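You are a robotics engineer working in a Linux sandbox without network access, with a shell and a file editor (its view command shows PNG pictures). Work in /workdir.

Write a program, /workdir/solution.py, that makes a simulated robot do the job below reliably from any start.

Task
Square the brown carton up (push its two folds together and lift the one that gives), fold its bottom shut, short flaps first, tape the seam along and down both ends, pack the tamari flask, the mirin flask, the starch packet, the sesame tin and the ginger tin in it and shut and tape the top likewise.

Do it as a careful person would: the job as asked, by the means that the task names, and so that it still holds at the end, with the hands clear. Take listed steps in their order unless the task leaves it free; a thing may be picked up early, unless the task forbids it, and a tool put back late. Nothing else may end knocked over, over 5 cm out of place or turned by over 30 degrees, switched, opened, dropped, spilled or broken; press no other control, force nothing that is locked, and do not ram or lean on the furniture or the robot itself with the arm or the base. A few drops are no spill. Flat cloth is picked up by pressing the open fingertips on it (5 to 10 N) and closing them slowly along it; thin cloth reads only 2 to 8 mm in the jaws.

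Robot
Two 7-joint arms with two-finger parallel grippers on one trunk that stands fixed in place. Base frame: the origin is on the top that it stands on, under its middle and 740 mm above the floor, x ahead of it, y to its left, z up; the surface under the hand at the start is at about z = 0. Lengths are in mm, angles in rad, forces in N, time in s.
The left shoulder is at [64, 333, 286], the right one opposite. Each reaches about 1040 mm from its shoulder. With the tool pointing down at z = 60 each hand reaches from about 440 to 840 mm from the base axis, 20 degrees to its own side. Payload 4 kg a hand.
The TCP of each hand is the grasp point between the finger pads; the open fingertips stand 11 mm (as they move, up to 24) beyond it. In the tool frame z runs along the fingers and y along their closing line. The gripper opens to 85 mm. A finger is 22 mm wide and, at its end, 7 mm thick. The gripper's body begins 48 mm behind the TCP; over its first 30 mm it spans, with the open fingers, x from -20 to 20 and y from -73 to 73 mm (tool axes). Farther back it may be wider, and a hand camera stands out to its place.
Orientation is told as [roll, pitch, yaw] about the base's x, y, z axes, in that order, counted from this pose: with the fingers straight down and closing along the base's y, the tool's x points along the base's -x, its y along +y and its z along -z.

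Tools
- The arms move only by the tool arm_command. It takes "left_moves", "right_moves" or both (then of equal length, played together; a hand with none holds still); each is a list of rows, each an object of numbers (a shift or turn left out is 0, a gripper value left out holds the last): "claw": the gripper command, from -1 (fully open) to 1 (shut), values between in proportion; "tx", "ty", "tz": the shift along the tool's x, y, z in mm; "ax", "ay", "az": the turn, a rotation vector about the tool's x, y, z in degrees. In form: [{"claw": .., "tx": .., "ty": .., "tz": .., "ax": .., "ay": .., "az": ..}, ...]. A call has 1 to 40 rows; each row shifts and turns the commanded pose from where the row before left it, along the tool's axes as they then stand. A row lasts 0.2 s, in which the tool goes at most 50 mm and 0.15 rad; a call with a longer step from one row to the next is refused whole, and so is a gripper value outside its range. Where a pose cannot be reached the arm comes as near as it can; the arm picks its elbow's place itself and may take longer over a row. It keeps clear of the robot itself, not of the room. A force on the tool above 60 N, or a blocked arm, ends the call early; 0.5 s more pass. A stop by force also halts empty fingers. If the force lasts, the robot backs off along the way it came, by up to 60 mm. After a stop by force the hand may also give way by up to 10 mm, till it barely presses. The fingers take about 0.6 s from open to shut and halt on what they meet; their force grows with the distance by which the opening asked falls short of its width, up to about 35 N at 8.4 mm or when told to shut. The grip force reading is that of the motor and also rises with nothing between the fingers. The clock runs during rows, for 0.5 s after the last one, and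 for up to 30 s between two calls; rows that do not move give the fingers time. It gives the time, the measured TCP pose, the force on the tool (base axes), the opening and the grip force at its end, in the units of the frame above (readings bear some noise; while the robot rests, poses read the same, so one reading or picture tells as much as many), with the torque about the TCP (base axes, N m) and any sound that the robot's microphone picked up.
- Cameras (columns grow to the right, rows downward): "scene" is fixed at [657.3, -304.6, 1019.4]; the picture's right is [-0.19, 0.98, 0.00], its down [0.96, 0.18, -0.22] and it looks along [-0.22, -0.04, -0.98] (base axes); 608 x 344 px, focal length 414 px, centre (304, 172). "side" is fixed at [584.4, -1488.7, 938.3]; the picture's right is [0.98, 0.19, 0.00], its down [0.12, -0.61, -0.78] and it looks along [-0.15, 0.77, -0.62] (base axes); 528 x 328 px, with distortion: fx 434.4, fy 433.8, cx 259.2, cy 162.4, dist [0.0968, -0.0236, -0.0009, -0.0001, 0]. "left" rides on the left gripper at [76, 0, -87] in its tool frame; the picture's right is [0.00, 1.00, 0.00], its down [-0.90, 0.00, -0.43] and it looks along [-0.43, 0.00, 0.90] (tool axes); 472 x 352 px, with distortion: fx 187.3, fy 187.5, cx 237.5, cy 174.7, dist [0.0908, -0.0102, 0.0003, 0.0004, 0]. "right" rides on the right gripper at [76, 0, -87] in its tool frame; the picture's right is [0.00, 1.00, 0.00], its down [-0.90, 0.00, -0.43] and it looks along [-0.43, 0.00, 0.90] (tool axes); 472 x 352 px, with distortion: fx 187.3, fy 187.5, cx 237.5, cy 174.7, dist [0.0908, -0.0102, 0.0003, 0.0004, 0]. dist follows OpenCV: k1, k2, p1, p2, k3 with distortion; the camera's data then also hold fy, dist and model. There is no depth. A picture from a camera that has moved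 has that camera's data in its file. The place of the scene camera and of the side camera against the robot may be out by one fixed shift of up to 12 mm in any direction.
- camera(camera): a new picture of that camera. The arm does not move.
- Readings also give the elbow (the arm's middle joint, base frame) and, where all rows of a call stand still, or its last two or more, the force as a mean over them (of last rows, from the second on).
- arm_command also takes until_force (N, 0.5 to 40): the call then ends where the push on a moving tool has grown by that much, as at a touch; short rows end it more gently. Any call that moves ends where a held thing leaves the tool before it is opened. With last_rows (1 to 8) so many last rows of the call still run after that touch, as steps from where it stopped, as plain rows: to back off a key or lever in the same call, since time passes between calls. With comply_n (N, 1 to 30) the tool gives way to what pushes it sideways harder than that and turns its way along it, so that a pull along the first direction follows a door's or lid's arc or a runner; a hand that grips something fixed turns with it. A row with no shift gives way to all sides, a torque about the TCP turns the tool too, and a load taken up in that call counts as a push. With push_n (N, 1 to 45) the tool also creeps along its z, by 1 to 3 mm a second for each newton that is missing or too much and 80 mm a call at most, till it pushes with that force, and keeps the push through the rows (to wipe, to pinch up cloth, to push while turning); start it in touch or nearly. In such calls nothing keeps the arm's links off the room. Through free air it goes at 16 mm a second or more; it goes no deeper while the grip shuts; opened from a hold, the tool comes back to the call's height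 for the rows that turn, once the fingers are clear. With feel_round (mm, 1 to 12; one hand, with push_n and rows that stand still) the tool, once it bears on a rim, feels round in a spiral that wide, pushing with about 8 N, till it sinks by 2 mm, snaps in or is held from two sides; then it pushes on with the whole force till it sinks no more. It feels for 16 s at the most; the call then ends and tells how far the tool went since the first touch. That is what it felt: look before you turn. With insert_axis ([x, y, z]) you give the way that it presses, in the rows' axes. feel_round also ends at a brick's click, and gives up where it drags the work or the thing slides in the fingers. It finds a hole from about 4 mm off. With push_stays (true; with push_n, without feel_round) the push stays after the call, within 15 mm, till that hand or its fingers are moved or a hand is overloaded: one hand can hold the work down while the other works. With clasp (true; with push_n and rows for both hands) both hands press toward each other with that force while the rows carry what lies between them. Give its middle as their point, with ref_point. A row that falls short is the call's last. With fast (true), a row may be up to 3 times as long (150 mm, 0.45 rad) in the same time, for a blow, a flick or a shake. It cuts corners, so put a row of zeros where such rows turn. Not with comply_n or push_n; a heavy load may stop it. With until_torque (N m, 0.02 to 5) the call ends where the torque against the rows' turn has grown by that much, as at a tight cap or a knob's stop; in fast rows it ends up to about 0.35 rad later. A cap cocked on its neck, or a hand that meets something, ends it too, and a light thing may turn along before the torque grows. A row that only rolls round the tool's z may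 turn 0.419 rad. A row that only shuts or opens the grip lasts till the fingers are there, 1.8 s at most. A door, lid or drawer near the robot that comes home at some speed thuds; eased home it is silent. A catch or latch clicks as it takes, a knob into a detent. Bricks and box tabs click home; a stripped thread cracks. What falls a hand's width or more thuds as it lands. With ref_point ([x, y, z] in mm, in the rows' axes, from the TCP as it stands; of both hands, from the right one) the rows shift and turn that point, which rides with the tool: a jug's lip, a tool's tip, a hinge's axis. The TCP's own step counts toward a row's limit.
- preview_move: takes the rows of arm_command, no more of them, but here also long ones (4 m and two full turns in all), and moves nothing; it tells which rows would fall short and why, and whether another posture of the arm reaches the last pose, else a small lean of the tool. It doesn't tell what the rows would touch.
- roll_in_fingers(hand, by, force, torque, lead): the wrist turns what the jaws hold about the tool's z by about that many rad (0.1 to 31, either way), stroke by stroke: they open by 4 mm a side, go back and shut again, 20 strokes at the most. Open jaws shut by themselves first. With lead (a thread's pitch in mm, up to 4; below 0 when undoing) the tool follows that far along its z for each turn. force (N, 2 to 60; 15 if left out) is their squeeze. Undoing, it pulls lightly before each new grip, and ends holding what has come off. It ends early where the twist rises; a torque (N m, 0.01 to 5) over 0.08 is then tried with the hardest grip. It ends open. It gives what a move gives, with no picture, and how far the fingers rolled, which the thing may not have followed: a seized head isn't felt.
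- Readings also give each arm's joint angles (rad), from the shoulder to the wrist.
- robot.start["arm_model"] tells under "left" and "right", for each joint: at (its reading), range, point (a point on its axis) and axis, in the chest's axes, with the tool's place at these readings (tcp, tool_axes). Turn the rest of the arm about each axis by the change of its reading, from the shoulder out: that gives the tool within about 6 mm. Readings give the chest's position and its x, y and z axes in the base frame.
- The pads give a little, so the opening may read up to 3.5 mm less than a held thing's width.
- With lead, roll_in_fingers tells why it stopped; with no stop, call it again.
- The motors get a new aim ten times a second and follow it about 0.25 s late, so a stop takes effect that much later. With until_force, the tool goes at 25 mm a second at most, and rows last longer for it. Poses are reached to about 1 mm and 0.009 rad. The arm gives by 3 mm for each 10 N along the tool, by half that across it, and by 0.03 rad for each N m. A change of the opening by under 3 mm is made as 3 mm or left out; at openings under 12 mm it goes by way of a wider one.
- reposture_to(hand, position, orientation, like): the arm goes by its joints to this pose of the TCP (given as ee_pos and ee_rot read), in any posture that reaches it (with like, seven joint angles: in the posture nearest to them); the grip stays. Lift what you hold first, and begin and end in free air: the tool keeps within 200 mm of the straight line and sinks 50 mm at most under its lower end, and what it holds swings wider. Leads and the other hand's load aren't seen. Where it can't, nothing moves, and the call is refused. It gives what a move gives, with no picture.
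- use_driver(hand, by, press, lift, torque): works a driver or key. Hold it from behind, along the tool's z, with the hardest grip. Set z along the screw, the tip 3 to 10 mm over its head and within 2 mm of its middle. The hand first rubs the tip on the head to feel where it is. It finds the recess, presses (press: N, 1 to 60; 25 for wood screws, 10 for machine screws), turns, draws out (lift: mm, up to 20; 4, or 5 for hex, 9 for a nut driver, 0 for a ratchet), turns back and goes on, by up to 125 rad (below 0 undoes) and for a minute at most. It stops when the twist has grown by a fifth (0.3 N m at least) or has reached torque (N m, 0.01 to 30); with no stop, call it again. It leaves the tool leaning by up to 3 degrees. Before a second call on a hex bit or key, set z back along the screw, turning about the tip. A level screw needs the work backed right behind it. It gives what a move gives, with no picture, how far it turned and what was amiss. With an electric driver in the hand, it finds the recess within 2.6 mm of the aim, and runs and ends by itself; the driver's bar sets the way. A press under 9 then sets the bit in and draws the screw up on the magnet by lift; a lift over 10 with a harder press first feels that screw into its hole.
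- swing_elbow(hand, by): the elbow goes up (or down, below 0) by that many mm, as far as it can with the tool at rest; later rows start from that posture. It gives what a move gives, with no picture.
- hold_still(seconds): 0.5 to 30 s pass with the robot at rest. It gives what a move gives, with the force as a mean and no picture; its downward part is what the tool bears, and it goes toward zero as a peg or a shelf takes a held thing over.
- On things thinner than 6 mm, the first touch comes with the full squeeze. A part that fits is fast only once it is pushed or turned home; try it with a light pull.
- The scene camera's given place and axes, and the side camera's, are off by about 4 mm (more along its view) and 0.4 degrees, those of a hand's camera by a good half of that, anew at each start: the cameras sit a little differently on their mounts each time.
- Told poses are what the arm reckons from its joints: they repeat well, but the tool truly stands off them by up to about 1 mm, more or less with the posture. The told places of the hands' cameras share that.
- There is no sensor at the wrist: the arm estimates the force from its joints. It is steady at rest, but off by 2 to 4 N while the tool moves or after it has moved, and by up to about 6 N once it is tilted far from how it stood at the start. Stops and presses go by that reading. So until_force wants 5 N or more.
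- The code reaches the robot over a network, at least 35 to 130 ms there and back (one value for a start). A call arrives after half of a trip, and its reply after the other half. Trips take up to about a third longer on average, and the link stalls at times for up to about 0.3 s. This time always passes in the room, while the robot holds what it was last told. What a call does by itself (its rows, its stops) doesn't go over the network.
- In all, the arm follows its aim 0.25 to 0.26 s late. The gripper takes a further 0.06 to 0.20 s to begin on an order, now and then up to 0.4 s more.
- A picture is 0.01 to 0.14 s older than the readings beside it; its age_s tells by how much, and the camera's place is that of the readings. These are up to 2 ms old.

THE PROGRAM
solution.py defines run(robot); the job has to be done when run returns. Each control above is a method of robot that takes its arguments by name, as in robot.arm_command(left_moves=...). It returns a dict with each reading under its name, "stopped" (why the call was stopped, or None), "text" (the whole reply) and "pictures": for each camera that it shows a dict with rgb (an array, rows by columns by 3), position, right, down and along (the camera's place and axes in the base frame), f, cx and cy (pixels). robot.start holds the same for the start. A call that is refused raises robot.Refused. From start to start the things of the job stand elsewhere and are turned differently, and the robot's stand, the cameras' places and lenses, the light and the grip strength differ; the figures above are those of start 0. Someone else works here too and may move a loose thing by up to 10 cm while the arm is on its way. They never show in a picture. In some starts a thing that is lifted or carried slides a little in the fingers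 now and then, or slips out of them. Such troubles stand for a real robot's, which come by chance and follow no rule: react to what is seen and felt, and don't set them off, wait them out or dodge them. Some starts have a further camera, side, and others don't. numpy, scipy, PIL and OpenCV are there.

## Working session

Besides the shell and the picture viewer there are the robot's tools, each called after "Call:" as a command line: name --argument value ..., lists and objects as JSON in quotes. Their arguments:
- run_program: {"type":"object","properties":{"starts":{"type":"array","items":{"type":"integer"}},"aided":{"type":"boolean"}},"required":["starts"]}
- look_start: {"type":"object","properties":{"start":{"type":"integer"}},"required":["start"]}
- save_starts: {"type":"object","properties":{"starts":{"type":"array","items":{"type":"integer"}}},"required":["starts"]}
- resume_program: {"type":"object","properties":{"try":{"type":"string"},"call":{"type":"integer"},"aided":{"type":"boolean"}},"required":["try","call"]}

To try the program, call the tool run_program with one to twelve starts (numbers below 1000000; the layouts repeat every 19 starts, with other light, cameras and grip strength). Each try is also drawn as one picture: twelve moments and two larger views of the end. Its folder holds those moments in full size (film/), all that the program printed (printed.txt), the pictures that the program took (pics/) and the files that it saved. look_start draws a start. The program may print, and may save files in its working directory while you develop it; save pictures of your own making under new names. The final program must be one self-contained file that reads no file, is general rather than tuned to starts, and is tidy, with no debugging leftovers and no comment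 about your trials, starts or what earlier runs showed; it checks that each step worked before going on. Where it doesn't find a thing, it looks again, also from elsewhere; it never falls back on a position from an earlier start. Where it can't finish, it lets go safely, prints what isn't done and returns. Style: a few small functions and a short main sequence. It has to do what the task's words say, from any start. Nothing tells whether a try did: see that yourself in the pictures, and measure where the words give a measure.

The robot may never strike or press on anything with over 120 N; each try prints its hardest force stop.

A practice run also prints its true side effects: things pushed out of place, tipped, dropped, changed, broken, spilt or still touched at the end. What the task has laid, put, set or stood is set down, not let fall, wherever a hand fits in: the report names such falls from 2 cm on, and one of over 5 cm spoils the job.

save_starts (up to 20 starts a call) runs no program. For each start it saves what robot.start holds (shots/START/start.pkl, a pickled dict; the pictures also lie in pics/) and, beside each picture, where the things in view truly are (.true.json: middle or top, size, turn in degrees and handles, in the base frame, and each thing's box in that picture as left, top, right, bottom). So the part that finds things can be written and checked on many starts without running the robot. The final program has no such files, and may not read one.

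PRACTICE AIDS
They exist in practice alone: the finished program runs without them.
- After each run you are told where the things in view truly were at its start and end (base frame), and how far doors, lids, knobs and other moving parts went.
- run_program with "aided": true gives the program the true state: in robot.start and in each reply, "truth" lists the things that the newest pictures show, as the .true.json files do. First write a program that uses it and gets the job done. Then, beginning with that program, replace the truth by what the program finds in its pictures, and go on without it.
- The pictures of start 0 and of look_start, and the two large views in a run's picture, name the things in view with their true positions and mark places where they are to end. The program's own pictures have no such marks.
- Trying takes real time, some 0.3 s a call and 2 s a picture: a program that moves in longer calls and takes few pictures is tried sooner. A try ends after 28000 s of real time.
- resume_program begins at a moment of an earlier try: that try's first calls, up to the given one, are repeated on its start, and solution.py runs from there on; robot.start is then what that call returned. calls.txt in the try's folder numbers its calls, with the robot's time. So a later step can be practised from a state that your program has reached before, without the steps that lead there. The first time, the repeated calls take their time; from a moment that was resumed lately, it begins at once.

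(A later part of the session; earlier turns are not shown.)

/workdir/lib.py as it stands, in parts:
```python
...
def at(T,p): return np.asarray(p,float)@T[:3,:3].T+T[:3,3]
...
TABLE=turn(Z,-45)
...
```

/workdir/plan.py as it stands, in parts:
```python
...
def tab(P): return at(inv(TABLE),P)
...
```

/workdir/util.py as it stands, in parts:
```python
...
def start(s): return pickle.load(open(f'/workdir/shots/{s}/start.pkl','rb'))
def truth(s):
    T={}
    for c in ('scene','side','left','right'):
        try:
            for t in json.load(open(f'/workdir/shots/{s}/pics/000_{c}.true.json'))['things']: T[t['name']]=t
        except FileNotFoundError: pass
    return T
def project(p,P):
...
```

View /workdir/v/m.png

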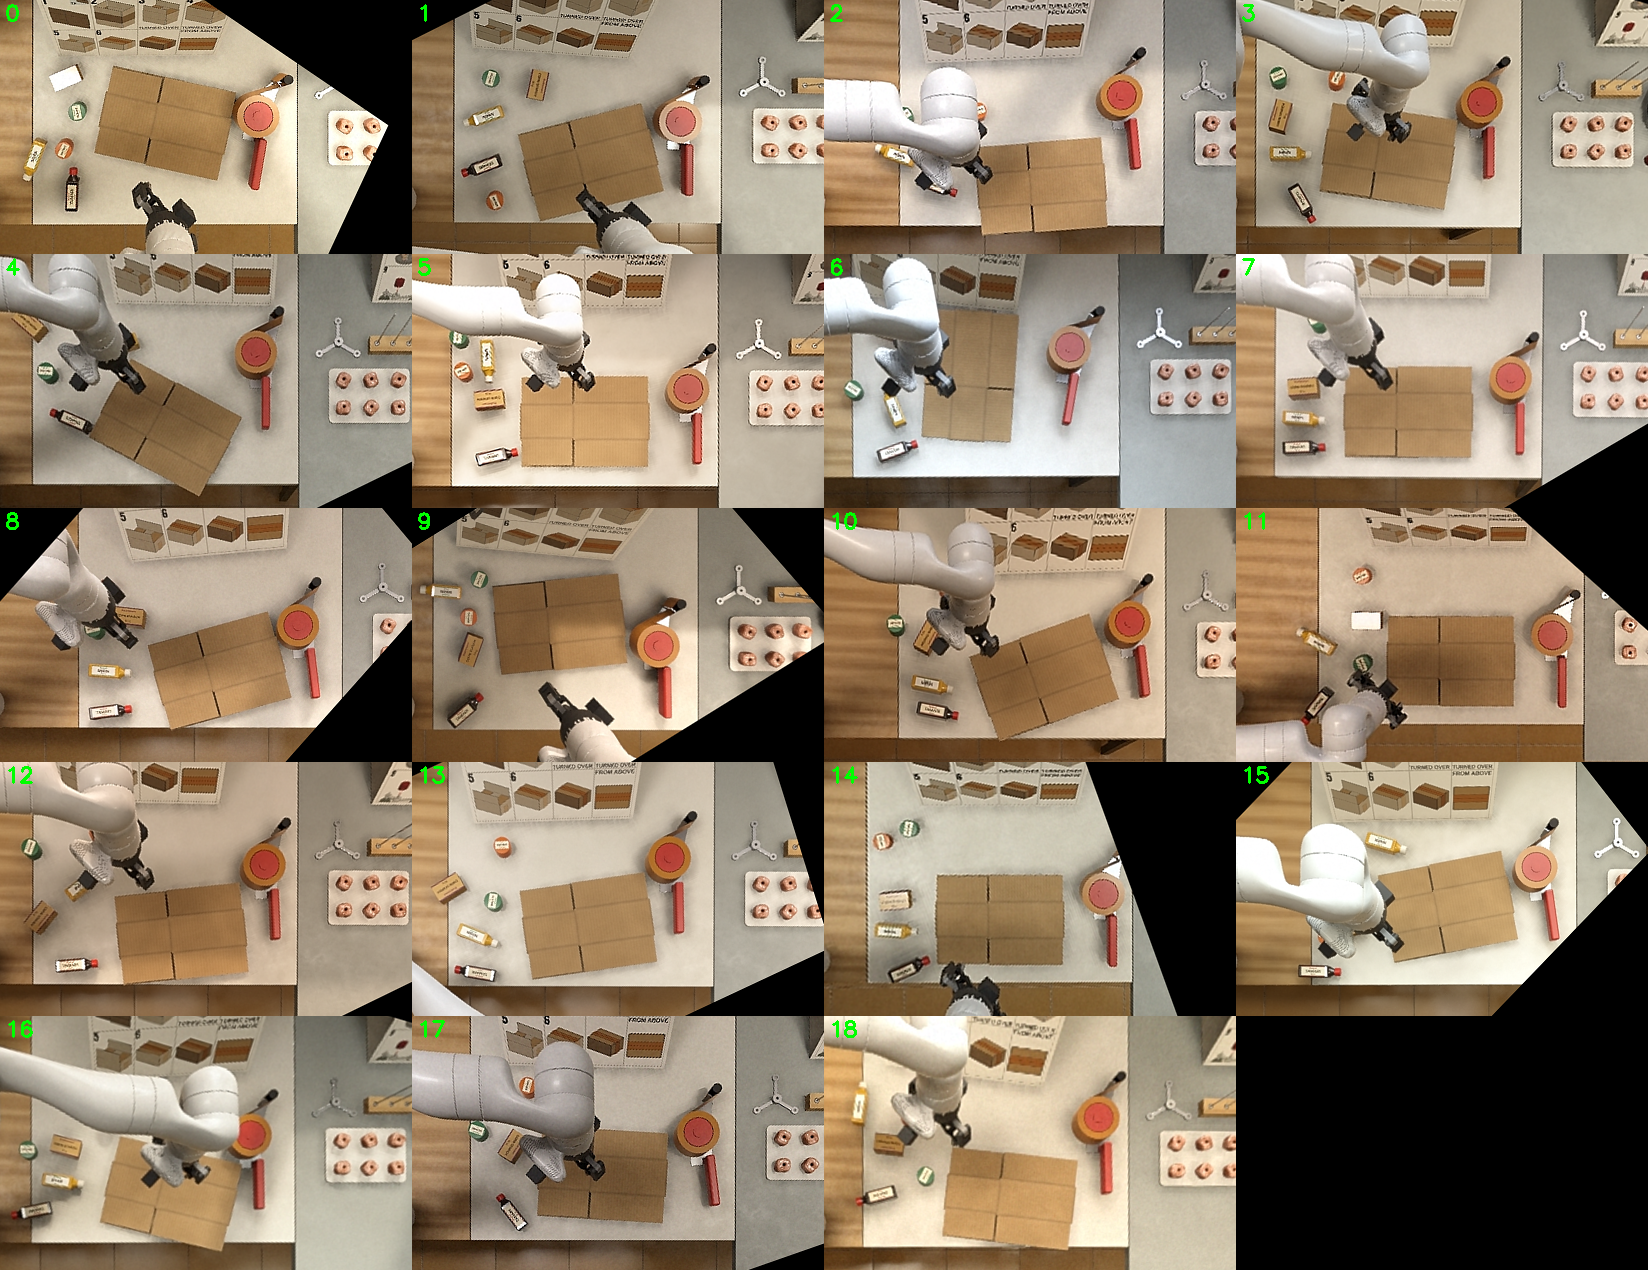

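View /workdir/v/m2.png

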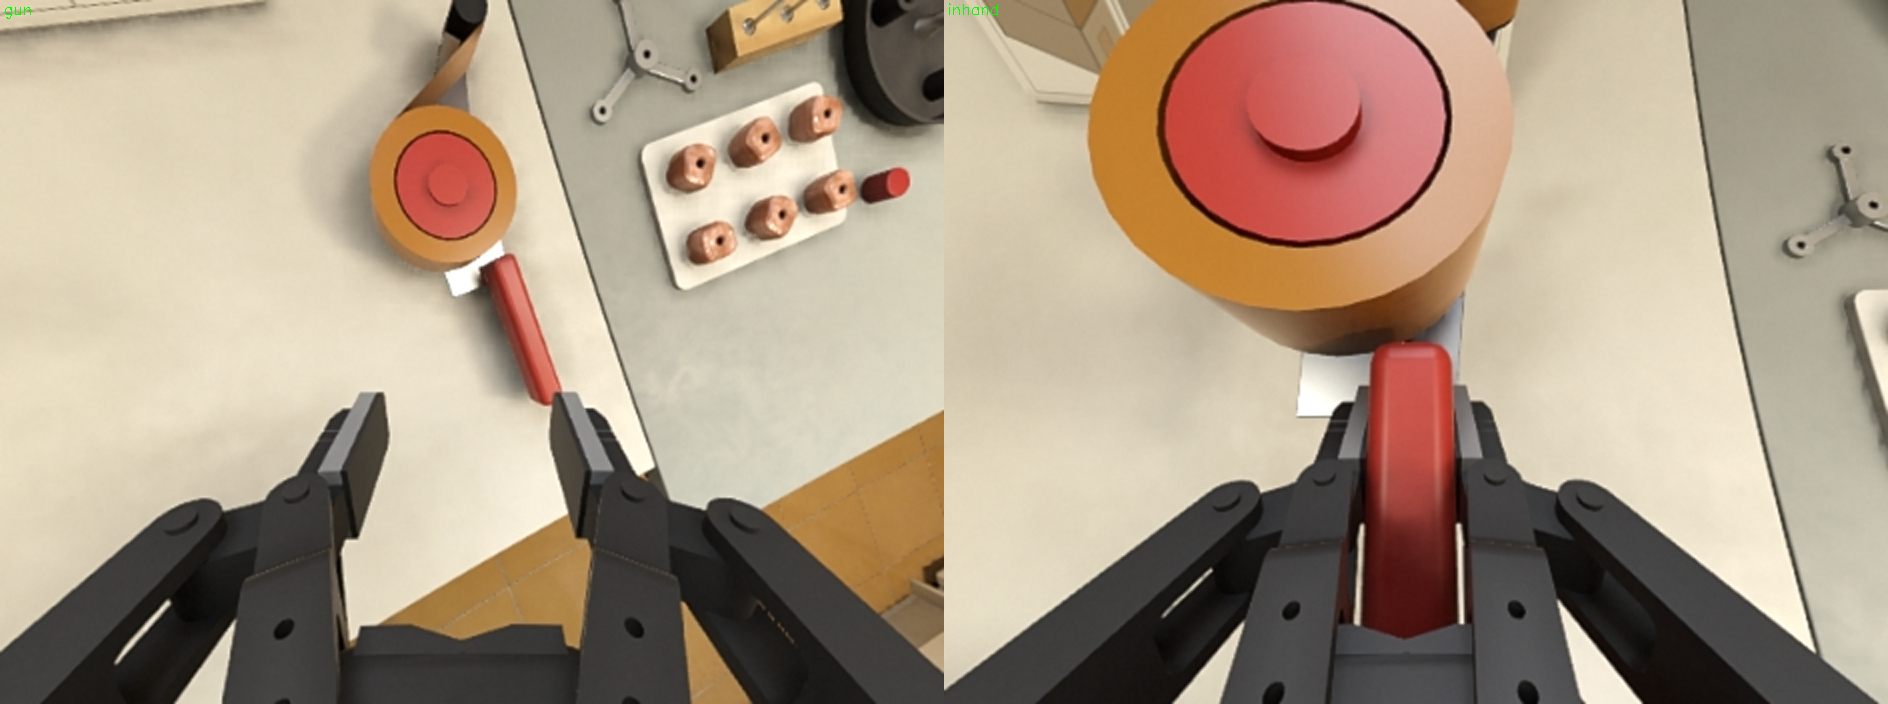

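```bash
cd /workdir; python - <<'E'
from util import *
from plan import *
names=set()
for k in range(19):
    t=truth(k); names|=set(t)
    s=start(k); print(k,'R',tab(s['right_ee_pos']).round(),'L',tab(s['left_ee_pos']).round(),'scene',tab(s['pictures']['scene']['position']).round(),'side' in s['pictures'],[(n,tab(v['centre']).round(),v.get('yaw')) for n,v in t.items() if 'gun' in n or 'leaf' in n or 'card' in n])
print(names)
E
grep -v "^  *\[" runs/052_start3/printed.txt | cut -c1-260 | tail -40
```

```text
0 R [748. -83. 261.] L [293. 235. 275.] scene [ 680.  249. 1019.] True []
1 R [ 750. -152.  316.] L [301. 225. 338.] scene [ 585.   58. 1084.] True [('red tape gun', array([1010.,  -18.,   29.]), 45.0)]
2 R [ 702. -118.  304.] L [267. 265. 234.] scene [ 744. -264. 1133.] True []
3 R [659. -62. 257.] L [289. 240. 259.] scene [ 508. -450. 1373.] True []
4 R [719. -65. 270.] L [300. 227. 269.] scene [ 945. -484. 1319.] True []
5 R [738. -21. 280.] L [386. 381. 337.] scene [ 780. -362. 1429.] True []
6 R [641. -91. 327.] L [305. 221. 340.] scene [ 704. -440. 1372.] True []
7 R [716. -80. 284.] L [306. 220. 320.] scene [ 903. -493. 1347.] True []
8 R [699. -51. 285.] L [425. 338. 310.] scene [ 954. -266. 1106.] True [('carton leaflet', array([861., 303., 133.]), -40.0)]
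9 R [651. -79. 279.] L [429. 334. 316.] scene [ 467.  211. 1010.] True [('carton leaflet', array([650., 315., 133.]), -50.0)]
10 R [706. -87. 294.] L [375. 265. 318.] scene [ 702. -494. 1420.] True []
11 R [ 744. -110.  246.] L [401. 367. 322.] scene [ 999.  187. 1450.] True []
12 R [687. -17. 258.] L [382. 257. 264.] scene [ 742. -273. 1069.] True []
13 R [ 702. -403.  239.] L [288. 242. 330.] scene [ 722. -286. 1109.] True []
14 R [ 736. -153.  277.] L [267. 265. 270.] scene [ 817.  150. 1057.] True [('red tape gun', array([1049.,  -45.,   29.]), 45.0)]
15 R [ 738. -148.  328.] L [303. 224. 279.] scene [ 853. -278. 1110.] True []
16 R [761. -78. 249.] L [277. 256. 246.] scene [ 619. -249. 1088.] True []
17 R [756. -90. 297.] L [427. 336. 290.] scene [ 780. -270. 1075.] True []
18 R [626. -23. 254.] L [375. 266. 342.] scene [ 637. -335. 1056.] True [('carton leaflet', array([704., 294., 133.]), -53.0)]
{'brown carton left bottom flap', 'brown carton left top flap', 'starch packet', 'brown carton back top flap', 'brown carton front top flap', 'tamari flask', 'sesame tin', 'carton leaflet', 'mirin flask', 'brown carton back wall', 'brown carton right wall', 'brown carton back bottom flap', 'brown carton', 'brown carton right top flap', 'brown carton inside', 'brown carton right bottom flap', 'brown carton left wall', 'ginger tin', 'brown carton front bottom flap', 'red tape gun'}
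[635] l1: L p[-35.6  64.  167.5] e0.3/0.2 F[-0.6 -0.3  2.8] w0.0 R p[  0.1 -40.9  98.5] e0.5/0.3 F[ 0.6 -1.3  2.6] w85.2
   carton [-0.7 80.9 50. ] [200.0, 96.0, 4.0] yaw 73.0 tilt 90  bbf=90 btf=-30 bw=92 ftf=36 ltf=101 lw=88 rbf=90 rtf=101 rw=88
[637] l2: L p[-36.   38.9 125.1] e3.9/0.3 F[-1.7 -2.6  7.4] w0.0 R p[  0.1 -40.9  98.5] e0.4/0.3 F[ 0.5 -1.2  2.6] w85.2
   carton [-0.7 80.9 50. ] [200.0, 96.0, 4.0] yaw 73.0 tilt 90  bbf=90 btf=-30 bw=92 ftf=91 ltf=101 lw=88 rbf=90 rtf=101 rw=88
[641] l3: L p[-36.   39.  125.4] e4.1/0.3 F[-1.3 -2.4  8.1] w0.0 R p[   9.3 -135.6  211.4] e0.9/0.3 F[-0.8 -0.8  1.9] w0.0
   carton [-0.7 80.9 50. ] [200.0, 96.0, 4.0] yaw 73.0 tilt 90  bbf=90 btf=-30 bw=92 fbf=90 ftf=90 lbf=90 ltf=90 lw=88 rtf=90
[646] l4: L p[-35.9  39.1 125.4] e4.1/0.3 F[-1.4 -2.4  8. ] w0.0 R p[ 14.9 -31.4 125.1] e4.0/0.3 F[ 0.7  0.4 10.6] w0.0
   carton [-0.7 80.9 50. ] [200.0, 96.0, 4.0] yaw 73.0 tilt 90  bbf=90 btf=90 bw=92 ftf=90 lbf=90 ltf=90 lw=88 rtf=90 rw=88
[648] l5: L p[-58.3   6.8 121.2] e1.0/0.2 F[0.4 0.5 3.4] w65.6 R p[ 14.7 -31.7 125.1] e3.9/0.3 F[ 0.5  0.  10.7] w0.0
   carton [-0.7 80.9 50. ] [200.0, 96.0, 4.0] yaw 73.0 tilt 90  bbf=90 btf=90 bw=92 ftf=89 lbf=90 ltf=90 lw=88 rtf=90 rw=88
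[651] l6: L p[-58.6   6.  119.4] e4.8/0.3 F[ 1.3  1.3 10.5] w66.4 R p[ 28.6 -53.1 203.2] e1.3/0.2 F[-1.  -0.4  0.6] w0.0
   carton [-0.7 80.9 50. ] [200.0, 96.0, 4.0] yaw 73.0 tilt 90  bbf=90 btf=90 bw=92 fbf=90 ftf=90 lbf=90 ltf=90 lw=88 rtf=90
[965.  26.  29.] 45
[664] at: R p[ 675.4 -714.6   25.4] e1.6/0.2 F[ 0.9 -0.9 -2. ] w54.8
[666] held: R p[ 675.4 -715.3   25.9] e1.6/0.2 F[ 0.1  0.  -1.6] w22.0
[('red tape gun', {'name': 'red tape gun', 'centre': [550.0, -583.0, 200.0], 'size': [307.0, 125.0, 58.0], 'yaw': 45.0, 'tilt': 1, 'foot_top_z': [170.0, 231.0], 'handles': [[496.0, -661.0, 201.0]]})]
       heard: rip
   wall cmd[100. -65.  82.] roller[109.    1.7 -63.6] F[ 5.8  0.  -3.3] My-1.15 w22.4 L[ 0.1  0.2 10.8]
       heard: snap, rip, rip, rip
   top cmd[60.  4. 80.] roller[58.  -0.2  7.4] F[ 0.1 -0.4  3. ] My-0.33 w22.4 L[-0.2  0.1 10.3]
[683] t1: L p[-60.3   5.4 119.2] e4.9/0.4 F[-0.2  0.1 10.3] w66.4 R p[ 56.5   3.3 307.2] e4.1/0.1 F[ 0.1 -0.4  3. ] w22.4
   carton [-3.6 80.1 50. ] [200.0, 96.0, 4.0] yaw 74.0 tilt 90  bbf=90 btf=90 bw=92 ftf=90 lbf=90 ltf=90 lw=88 rtf=90
[685] t2: L p[ 37.7 109.3 183.7] e0.7/0.1 F[ 0.3 -1.2  0.5] w85.2 R p[ 56.6   3.4 307.2] e4.0/0.1 F[ 0.1 -0.3  3.1] w22.4
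   carton [-3.6 80.1 50. ] [200.0, 96.0, 4.0] yaw 74.0 tilt 90  btf=90 fbf=90 ftf=90 ltf=90 lw=88 rbf=90 rtf=90 rw=88
       heard: rip, rip
    cmd[-15.   1.  55.] roller[-13.4   1.4   6.5] F[ 1.3 -2.4  3.5] My-0.67 w22.0 L[ 0.3 -1.2  0.4]
       heard: rip, rip, rip
   near cmd[-90.   -2.   30.5] roller[-88.2   1.7   6.1] F[-0.2 -0.8  3.8] My-1.22 w22.4 L[ 0.3 -1.3  0.4]
[695] t3: L p[ 43.2   3.8 113.5] e6.2/0.1 F[ 3.3  1.  15.4] w85.6 R p[-244.5    5.1  230.6] e4.4/1.5 F[-0.2 -0.7  3.8] w22.4
   carton [-3.6 80.1 50. ] [200.0, 96.0, 4.0] yaw 74.0 tilt 90  bbf=90 btf=90 bw=92 ftf=90 ltf=90 rbf=90 rtf=90 rw=88
   round cmd[-117.  -16.   30.] roller[-120.     0.5  -15.2] F[-1.2 -0.8 -3.7] My-0.06 w22.0 L[ 3.3  0.9 15.3]
   push cmd[-117.  -16.   30.] roller[-116.1    0.   -16. ] F[-4.1 -1.1 -3.4] My0.21 w22.0 L[ 3.2  0.8 15.3]
       heard: rip, rip, snap, rip
   down cmd[-117.  -16.   30.] roller[-115.1    0.4  -60.2] F[-7.9 -1.2 -2.1] My0.61 w22.0 L[ 3.2  0.8 15.2]
[703] t4: L p[ 43.2   3.7 113.5] e6.2/0.1 F[ 3.2  0.8 15.2] w85.6 R p[-266.4    3.2  170.3] e0.0/0.0 F[-7.9 -1.2 -2.1] w22.0
   carton [-3.6 80.1 50. ] [200.0, 96.0, 4.0] yaw 74.0 tilt 90  bbf=90 btf=90 bw=92 ftf=90 ltf=90 rbf=90 rtf=90 rw=88
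       heard: snap
   cut cmd[-115.1  -60.2   54. ] roller[-117.5    0.7  -60.1] F[-7.6 -0.5 -1.8] My0.88 w22.4 L[ 3.1  0.6 15.3]
[709] t5: L p[ 43.2   3.7 113.5] e6.2/0.2 F[ 3.3  0.6 15.3] w85.6 R p[-272.7    4.   331.9] e1.9/1.2 F[-0.9 -1.4 -4.2] w22.4
   carton [-3.6 80.1 50. ] [200.0, 96.0, 4.0] yaw 73.0 tilt 90  bbf=90 btf=90 bw=92 ftf=90 ltf=90 rbf=90 rtf=90 rw=88
```

```bash
cd /workdir; python - <<'E'
from util import *
from plan import *
ims=[]
for k in (0,9,6):
    s=start(k)
    for c in ('scene','side','left'):
        if c not in s['pictures']: continue
        p=s['pictures'][c]; im=p['rgb'][:,:,::-1].copy()
        for v,z,col in ((200,0,(0,255,0)),(260,265,(0,0,255)),(300,265,(255,0,0)),(340,265,(255,0,255))):
            uv=project(p,at(TABLE,[[u,v,z] for u in range(400,1000,10)]))
            for a in uv:
                if np.isfinite(a).all(): cv2.circle(im,(int(a[0]),int(a[1])),1,col,-1)
        ims.append(cv2.resize(cv2.copyMakeBorder(im,0,352-im.shape[0],0,608-im.shape[1],0),None,fx=1,fy=1))
while len(ims)%3: ims.append(ims[0]*0)
cv2.imwrite('v/m.png',np.vstack([np.hstack(ims[i:i+3]) for i in range(0,len(ims),3)]))
E
```

```text
(no output)
```

View /workdir/v/m.png

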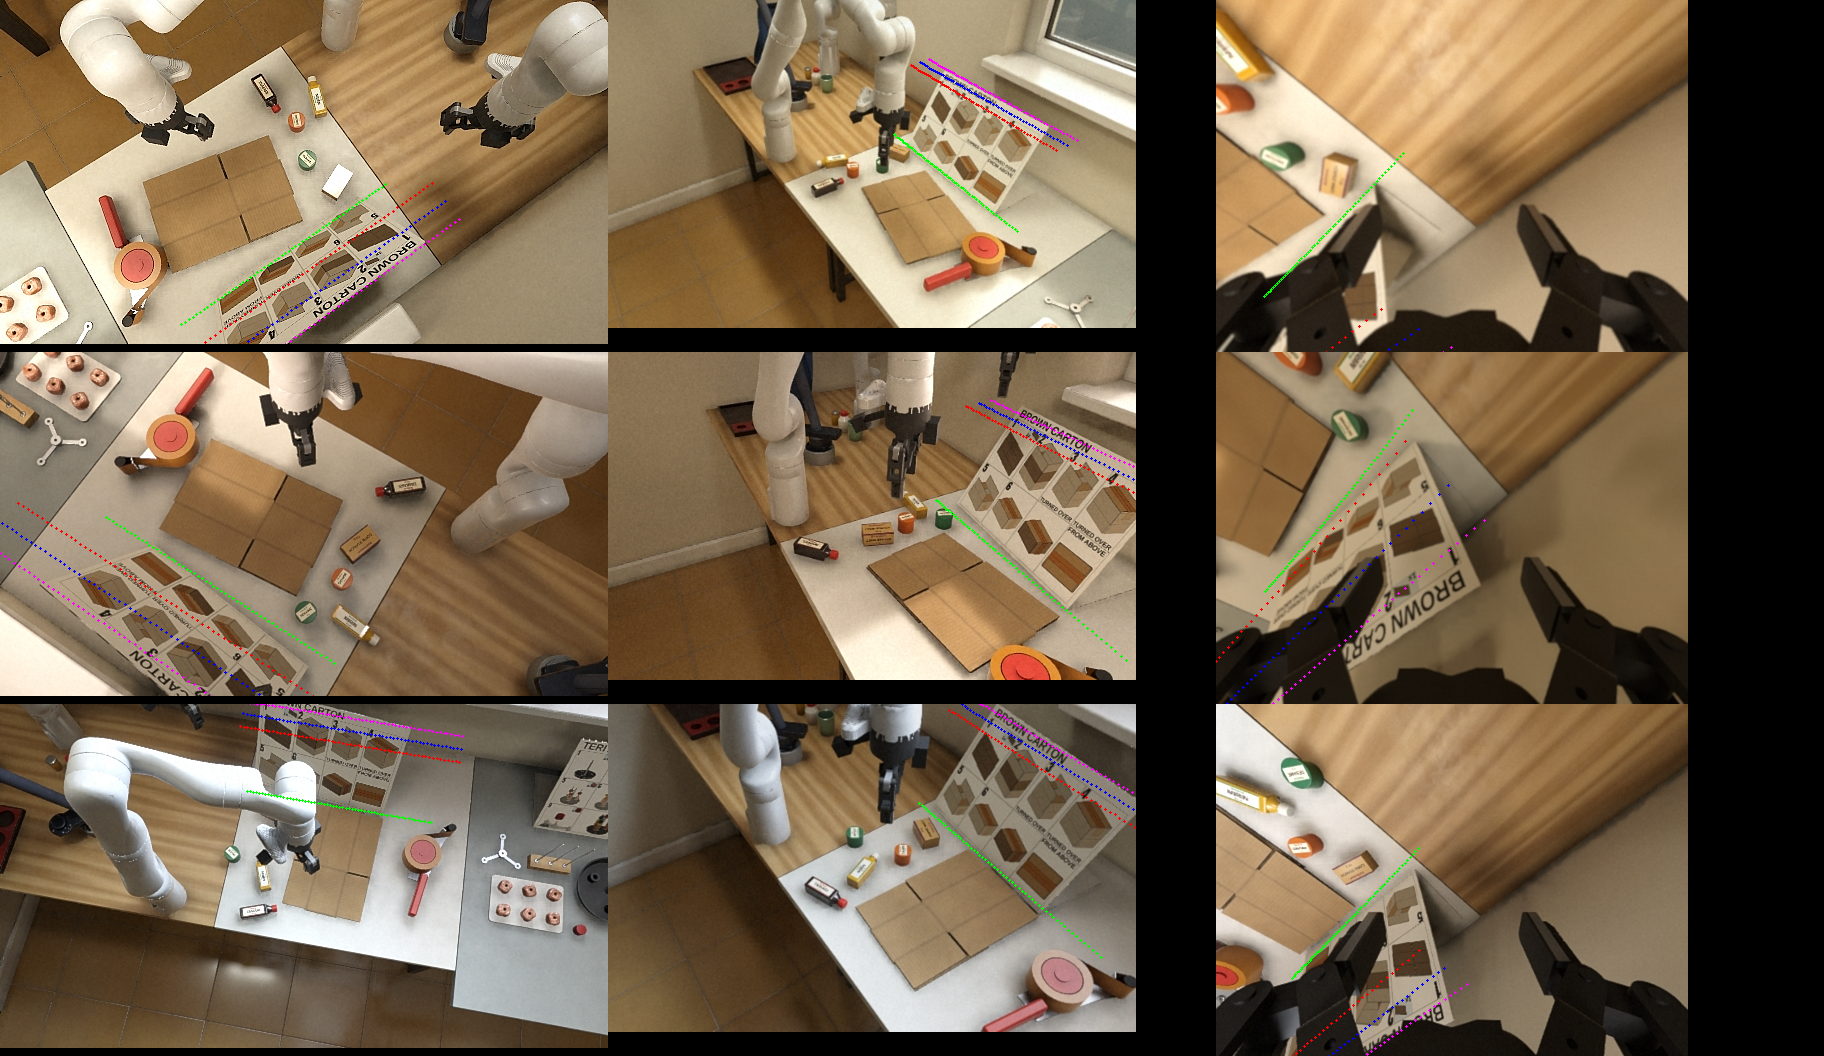

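```bash
cd /workdir; cat runs/*/printed.txt | grep -oE "(stopped|Stopped)[^|]{0,120}" | sed -E 's/[-0-9.]+/#/g' | sort | uniq -c | sort -rn | head -12; cat runs/*/printed.txt | grep -oE "[a-z ,;]{0,60}(out of reach|short)[^|]{0,80}" | sed -E 's/[-0-9.]+/#/g' | sort | uniq -c | sort -rn | grep -v "short:" | head; head -5 runs/052_start3/calls.txt | cut -c1-200; python - <<'E'
import pickle
r=pickle.load(open('/workdir/runs/052_start3/end.state','rb')); print(r['text'][:1500]); print(r.keys())
E
```

```text
      6 stopped', 'text', 't', 'left_ee_pos', 'left_ee_rot', 'left_force', 'left_wrist_torque', 'left_gripper_width', 'left_grip_force'
      4 stopped in row # (left hand): the arm was blocked (upper arm on something outside); the commanded pose is now the measured one'
      4 stopped in row # (left hand): the arm was blocked (upper arm on something outside); the commanded pose is now the measured one 
      4 stopped in row # (left hand): the arm was blocked (upper arm on something outside); the commanded pose is now the measured one
      3 stopped in row # (right hand): the force on the tool passed its limit at # N (the readings are from after the stop); the comma
      2 stopped in row # (left hand): the held thing left the tool; the commanded pose is now the measured one
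      1 stopped': None, 'text': 'right hand would fall short: row # (row #: joint # at its end (# is at the shoulder); short by # m
      1 stopped in row # (left hand): the force on the tool passed its limit at # N (the readings are from after the stop); the comman
      5 ; short by # mm and # rad)']
      4 short')
      4  short
      3 right hand out of reach, approached as far as the arm can: row # (row #: joint # at its end (# is at th
      2 right hand out of reach, approached as far as the arm can: row # (row #: joint # at its end (# is at 
      1 right hand would fall short': 'row # (row #: joint # at its end (# is at the shoulder); short by # mm a
      1 left hand out of reach, approached as far as the arm can: row # (row #: joint # at its end (# is at th
      1 ; short by # mm and # rad)
      1 ; short by # 
      1  right hand out of reach, approached as far as the arm can: row # (row #: joint # at its end (# is at th
1 7.6 s reposture_to
2 9.4 s arm_command
3 10.6 s arm_command
4 12.8 s arm_command
5 14.6 s arm_command
t: 709.0
left_ee_pos: [286.9, -31.6, 113.5]
left_ee_rot: [0.002, -0.455, 0.298]
left_force: [0.3, 3.3, 15.3]
left_wrist_torque: [-0.05, -0.02, 0.18]
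left_gripper_width: 85.6
left_grip_force: 0.8
left_joint angles: [1.372, 0.56, 0.058, 1.934, 0.625, 0.778, 1.04]
left_elbow: [109.9, 112.1, 642.0]
right_ee_pos: [204.9, -336.6, 331.9]
right_ee_rot: [-0.948, -0.625, -2.726]
right_force: [1.1, -1.2, -4.2]
right_wrist_torque: [-0.1, 0.1, 0.07]
right_gripper_width: 22.4
right_grip_force: 24.2
right_joint angles: [-0.386, 0.367, 0.173, 1.897, -0.23, 1.953, 0.712]
right_elbow: [198.9, -392.1, 678.1]
right joints allow a turn about the tool's z of: [4.189, -5.236]
chest position: [0.1, -0.1, 285.9]
chest axes: [[1.0, 0.0, 0.0001], [0.0, 1.0, 0.0], [-0.0001, 0.0, 1.0]]
dict_keys(['stopped', 'text', 't', 'left_ee_pos', 'left_ee_rot', 'left_force', 'left_wrist_torque', 'left_gripper_width', 'left_grip_force', 'left_joint angles', 'left_elbow', 'right_ee_pos', 'right_ee_rot', 'right_force', 'right_wrist_torque', 'right_gripper_width', 'right_grip_force', 'right_joint angles', 'right_elbow', "right joints allow a turn about the tool's z of", 'chest position', 'chest axes', 'truth'])
```

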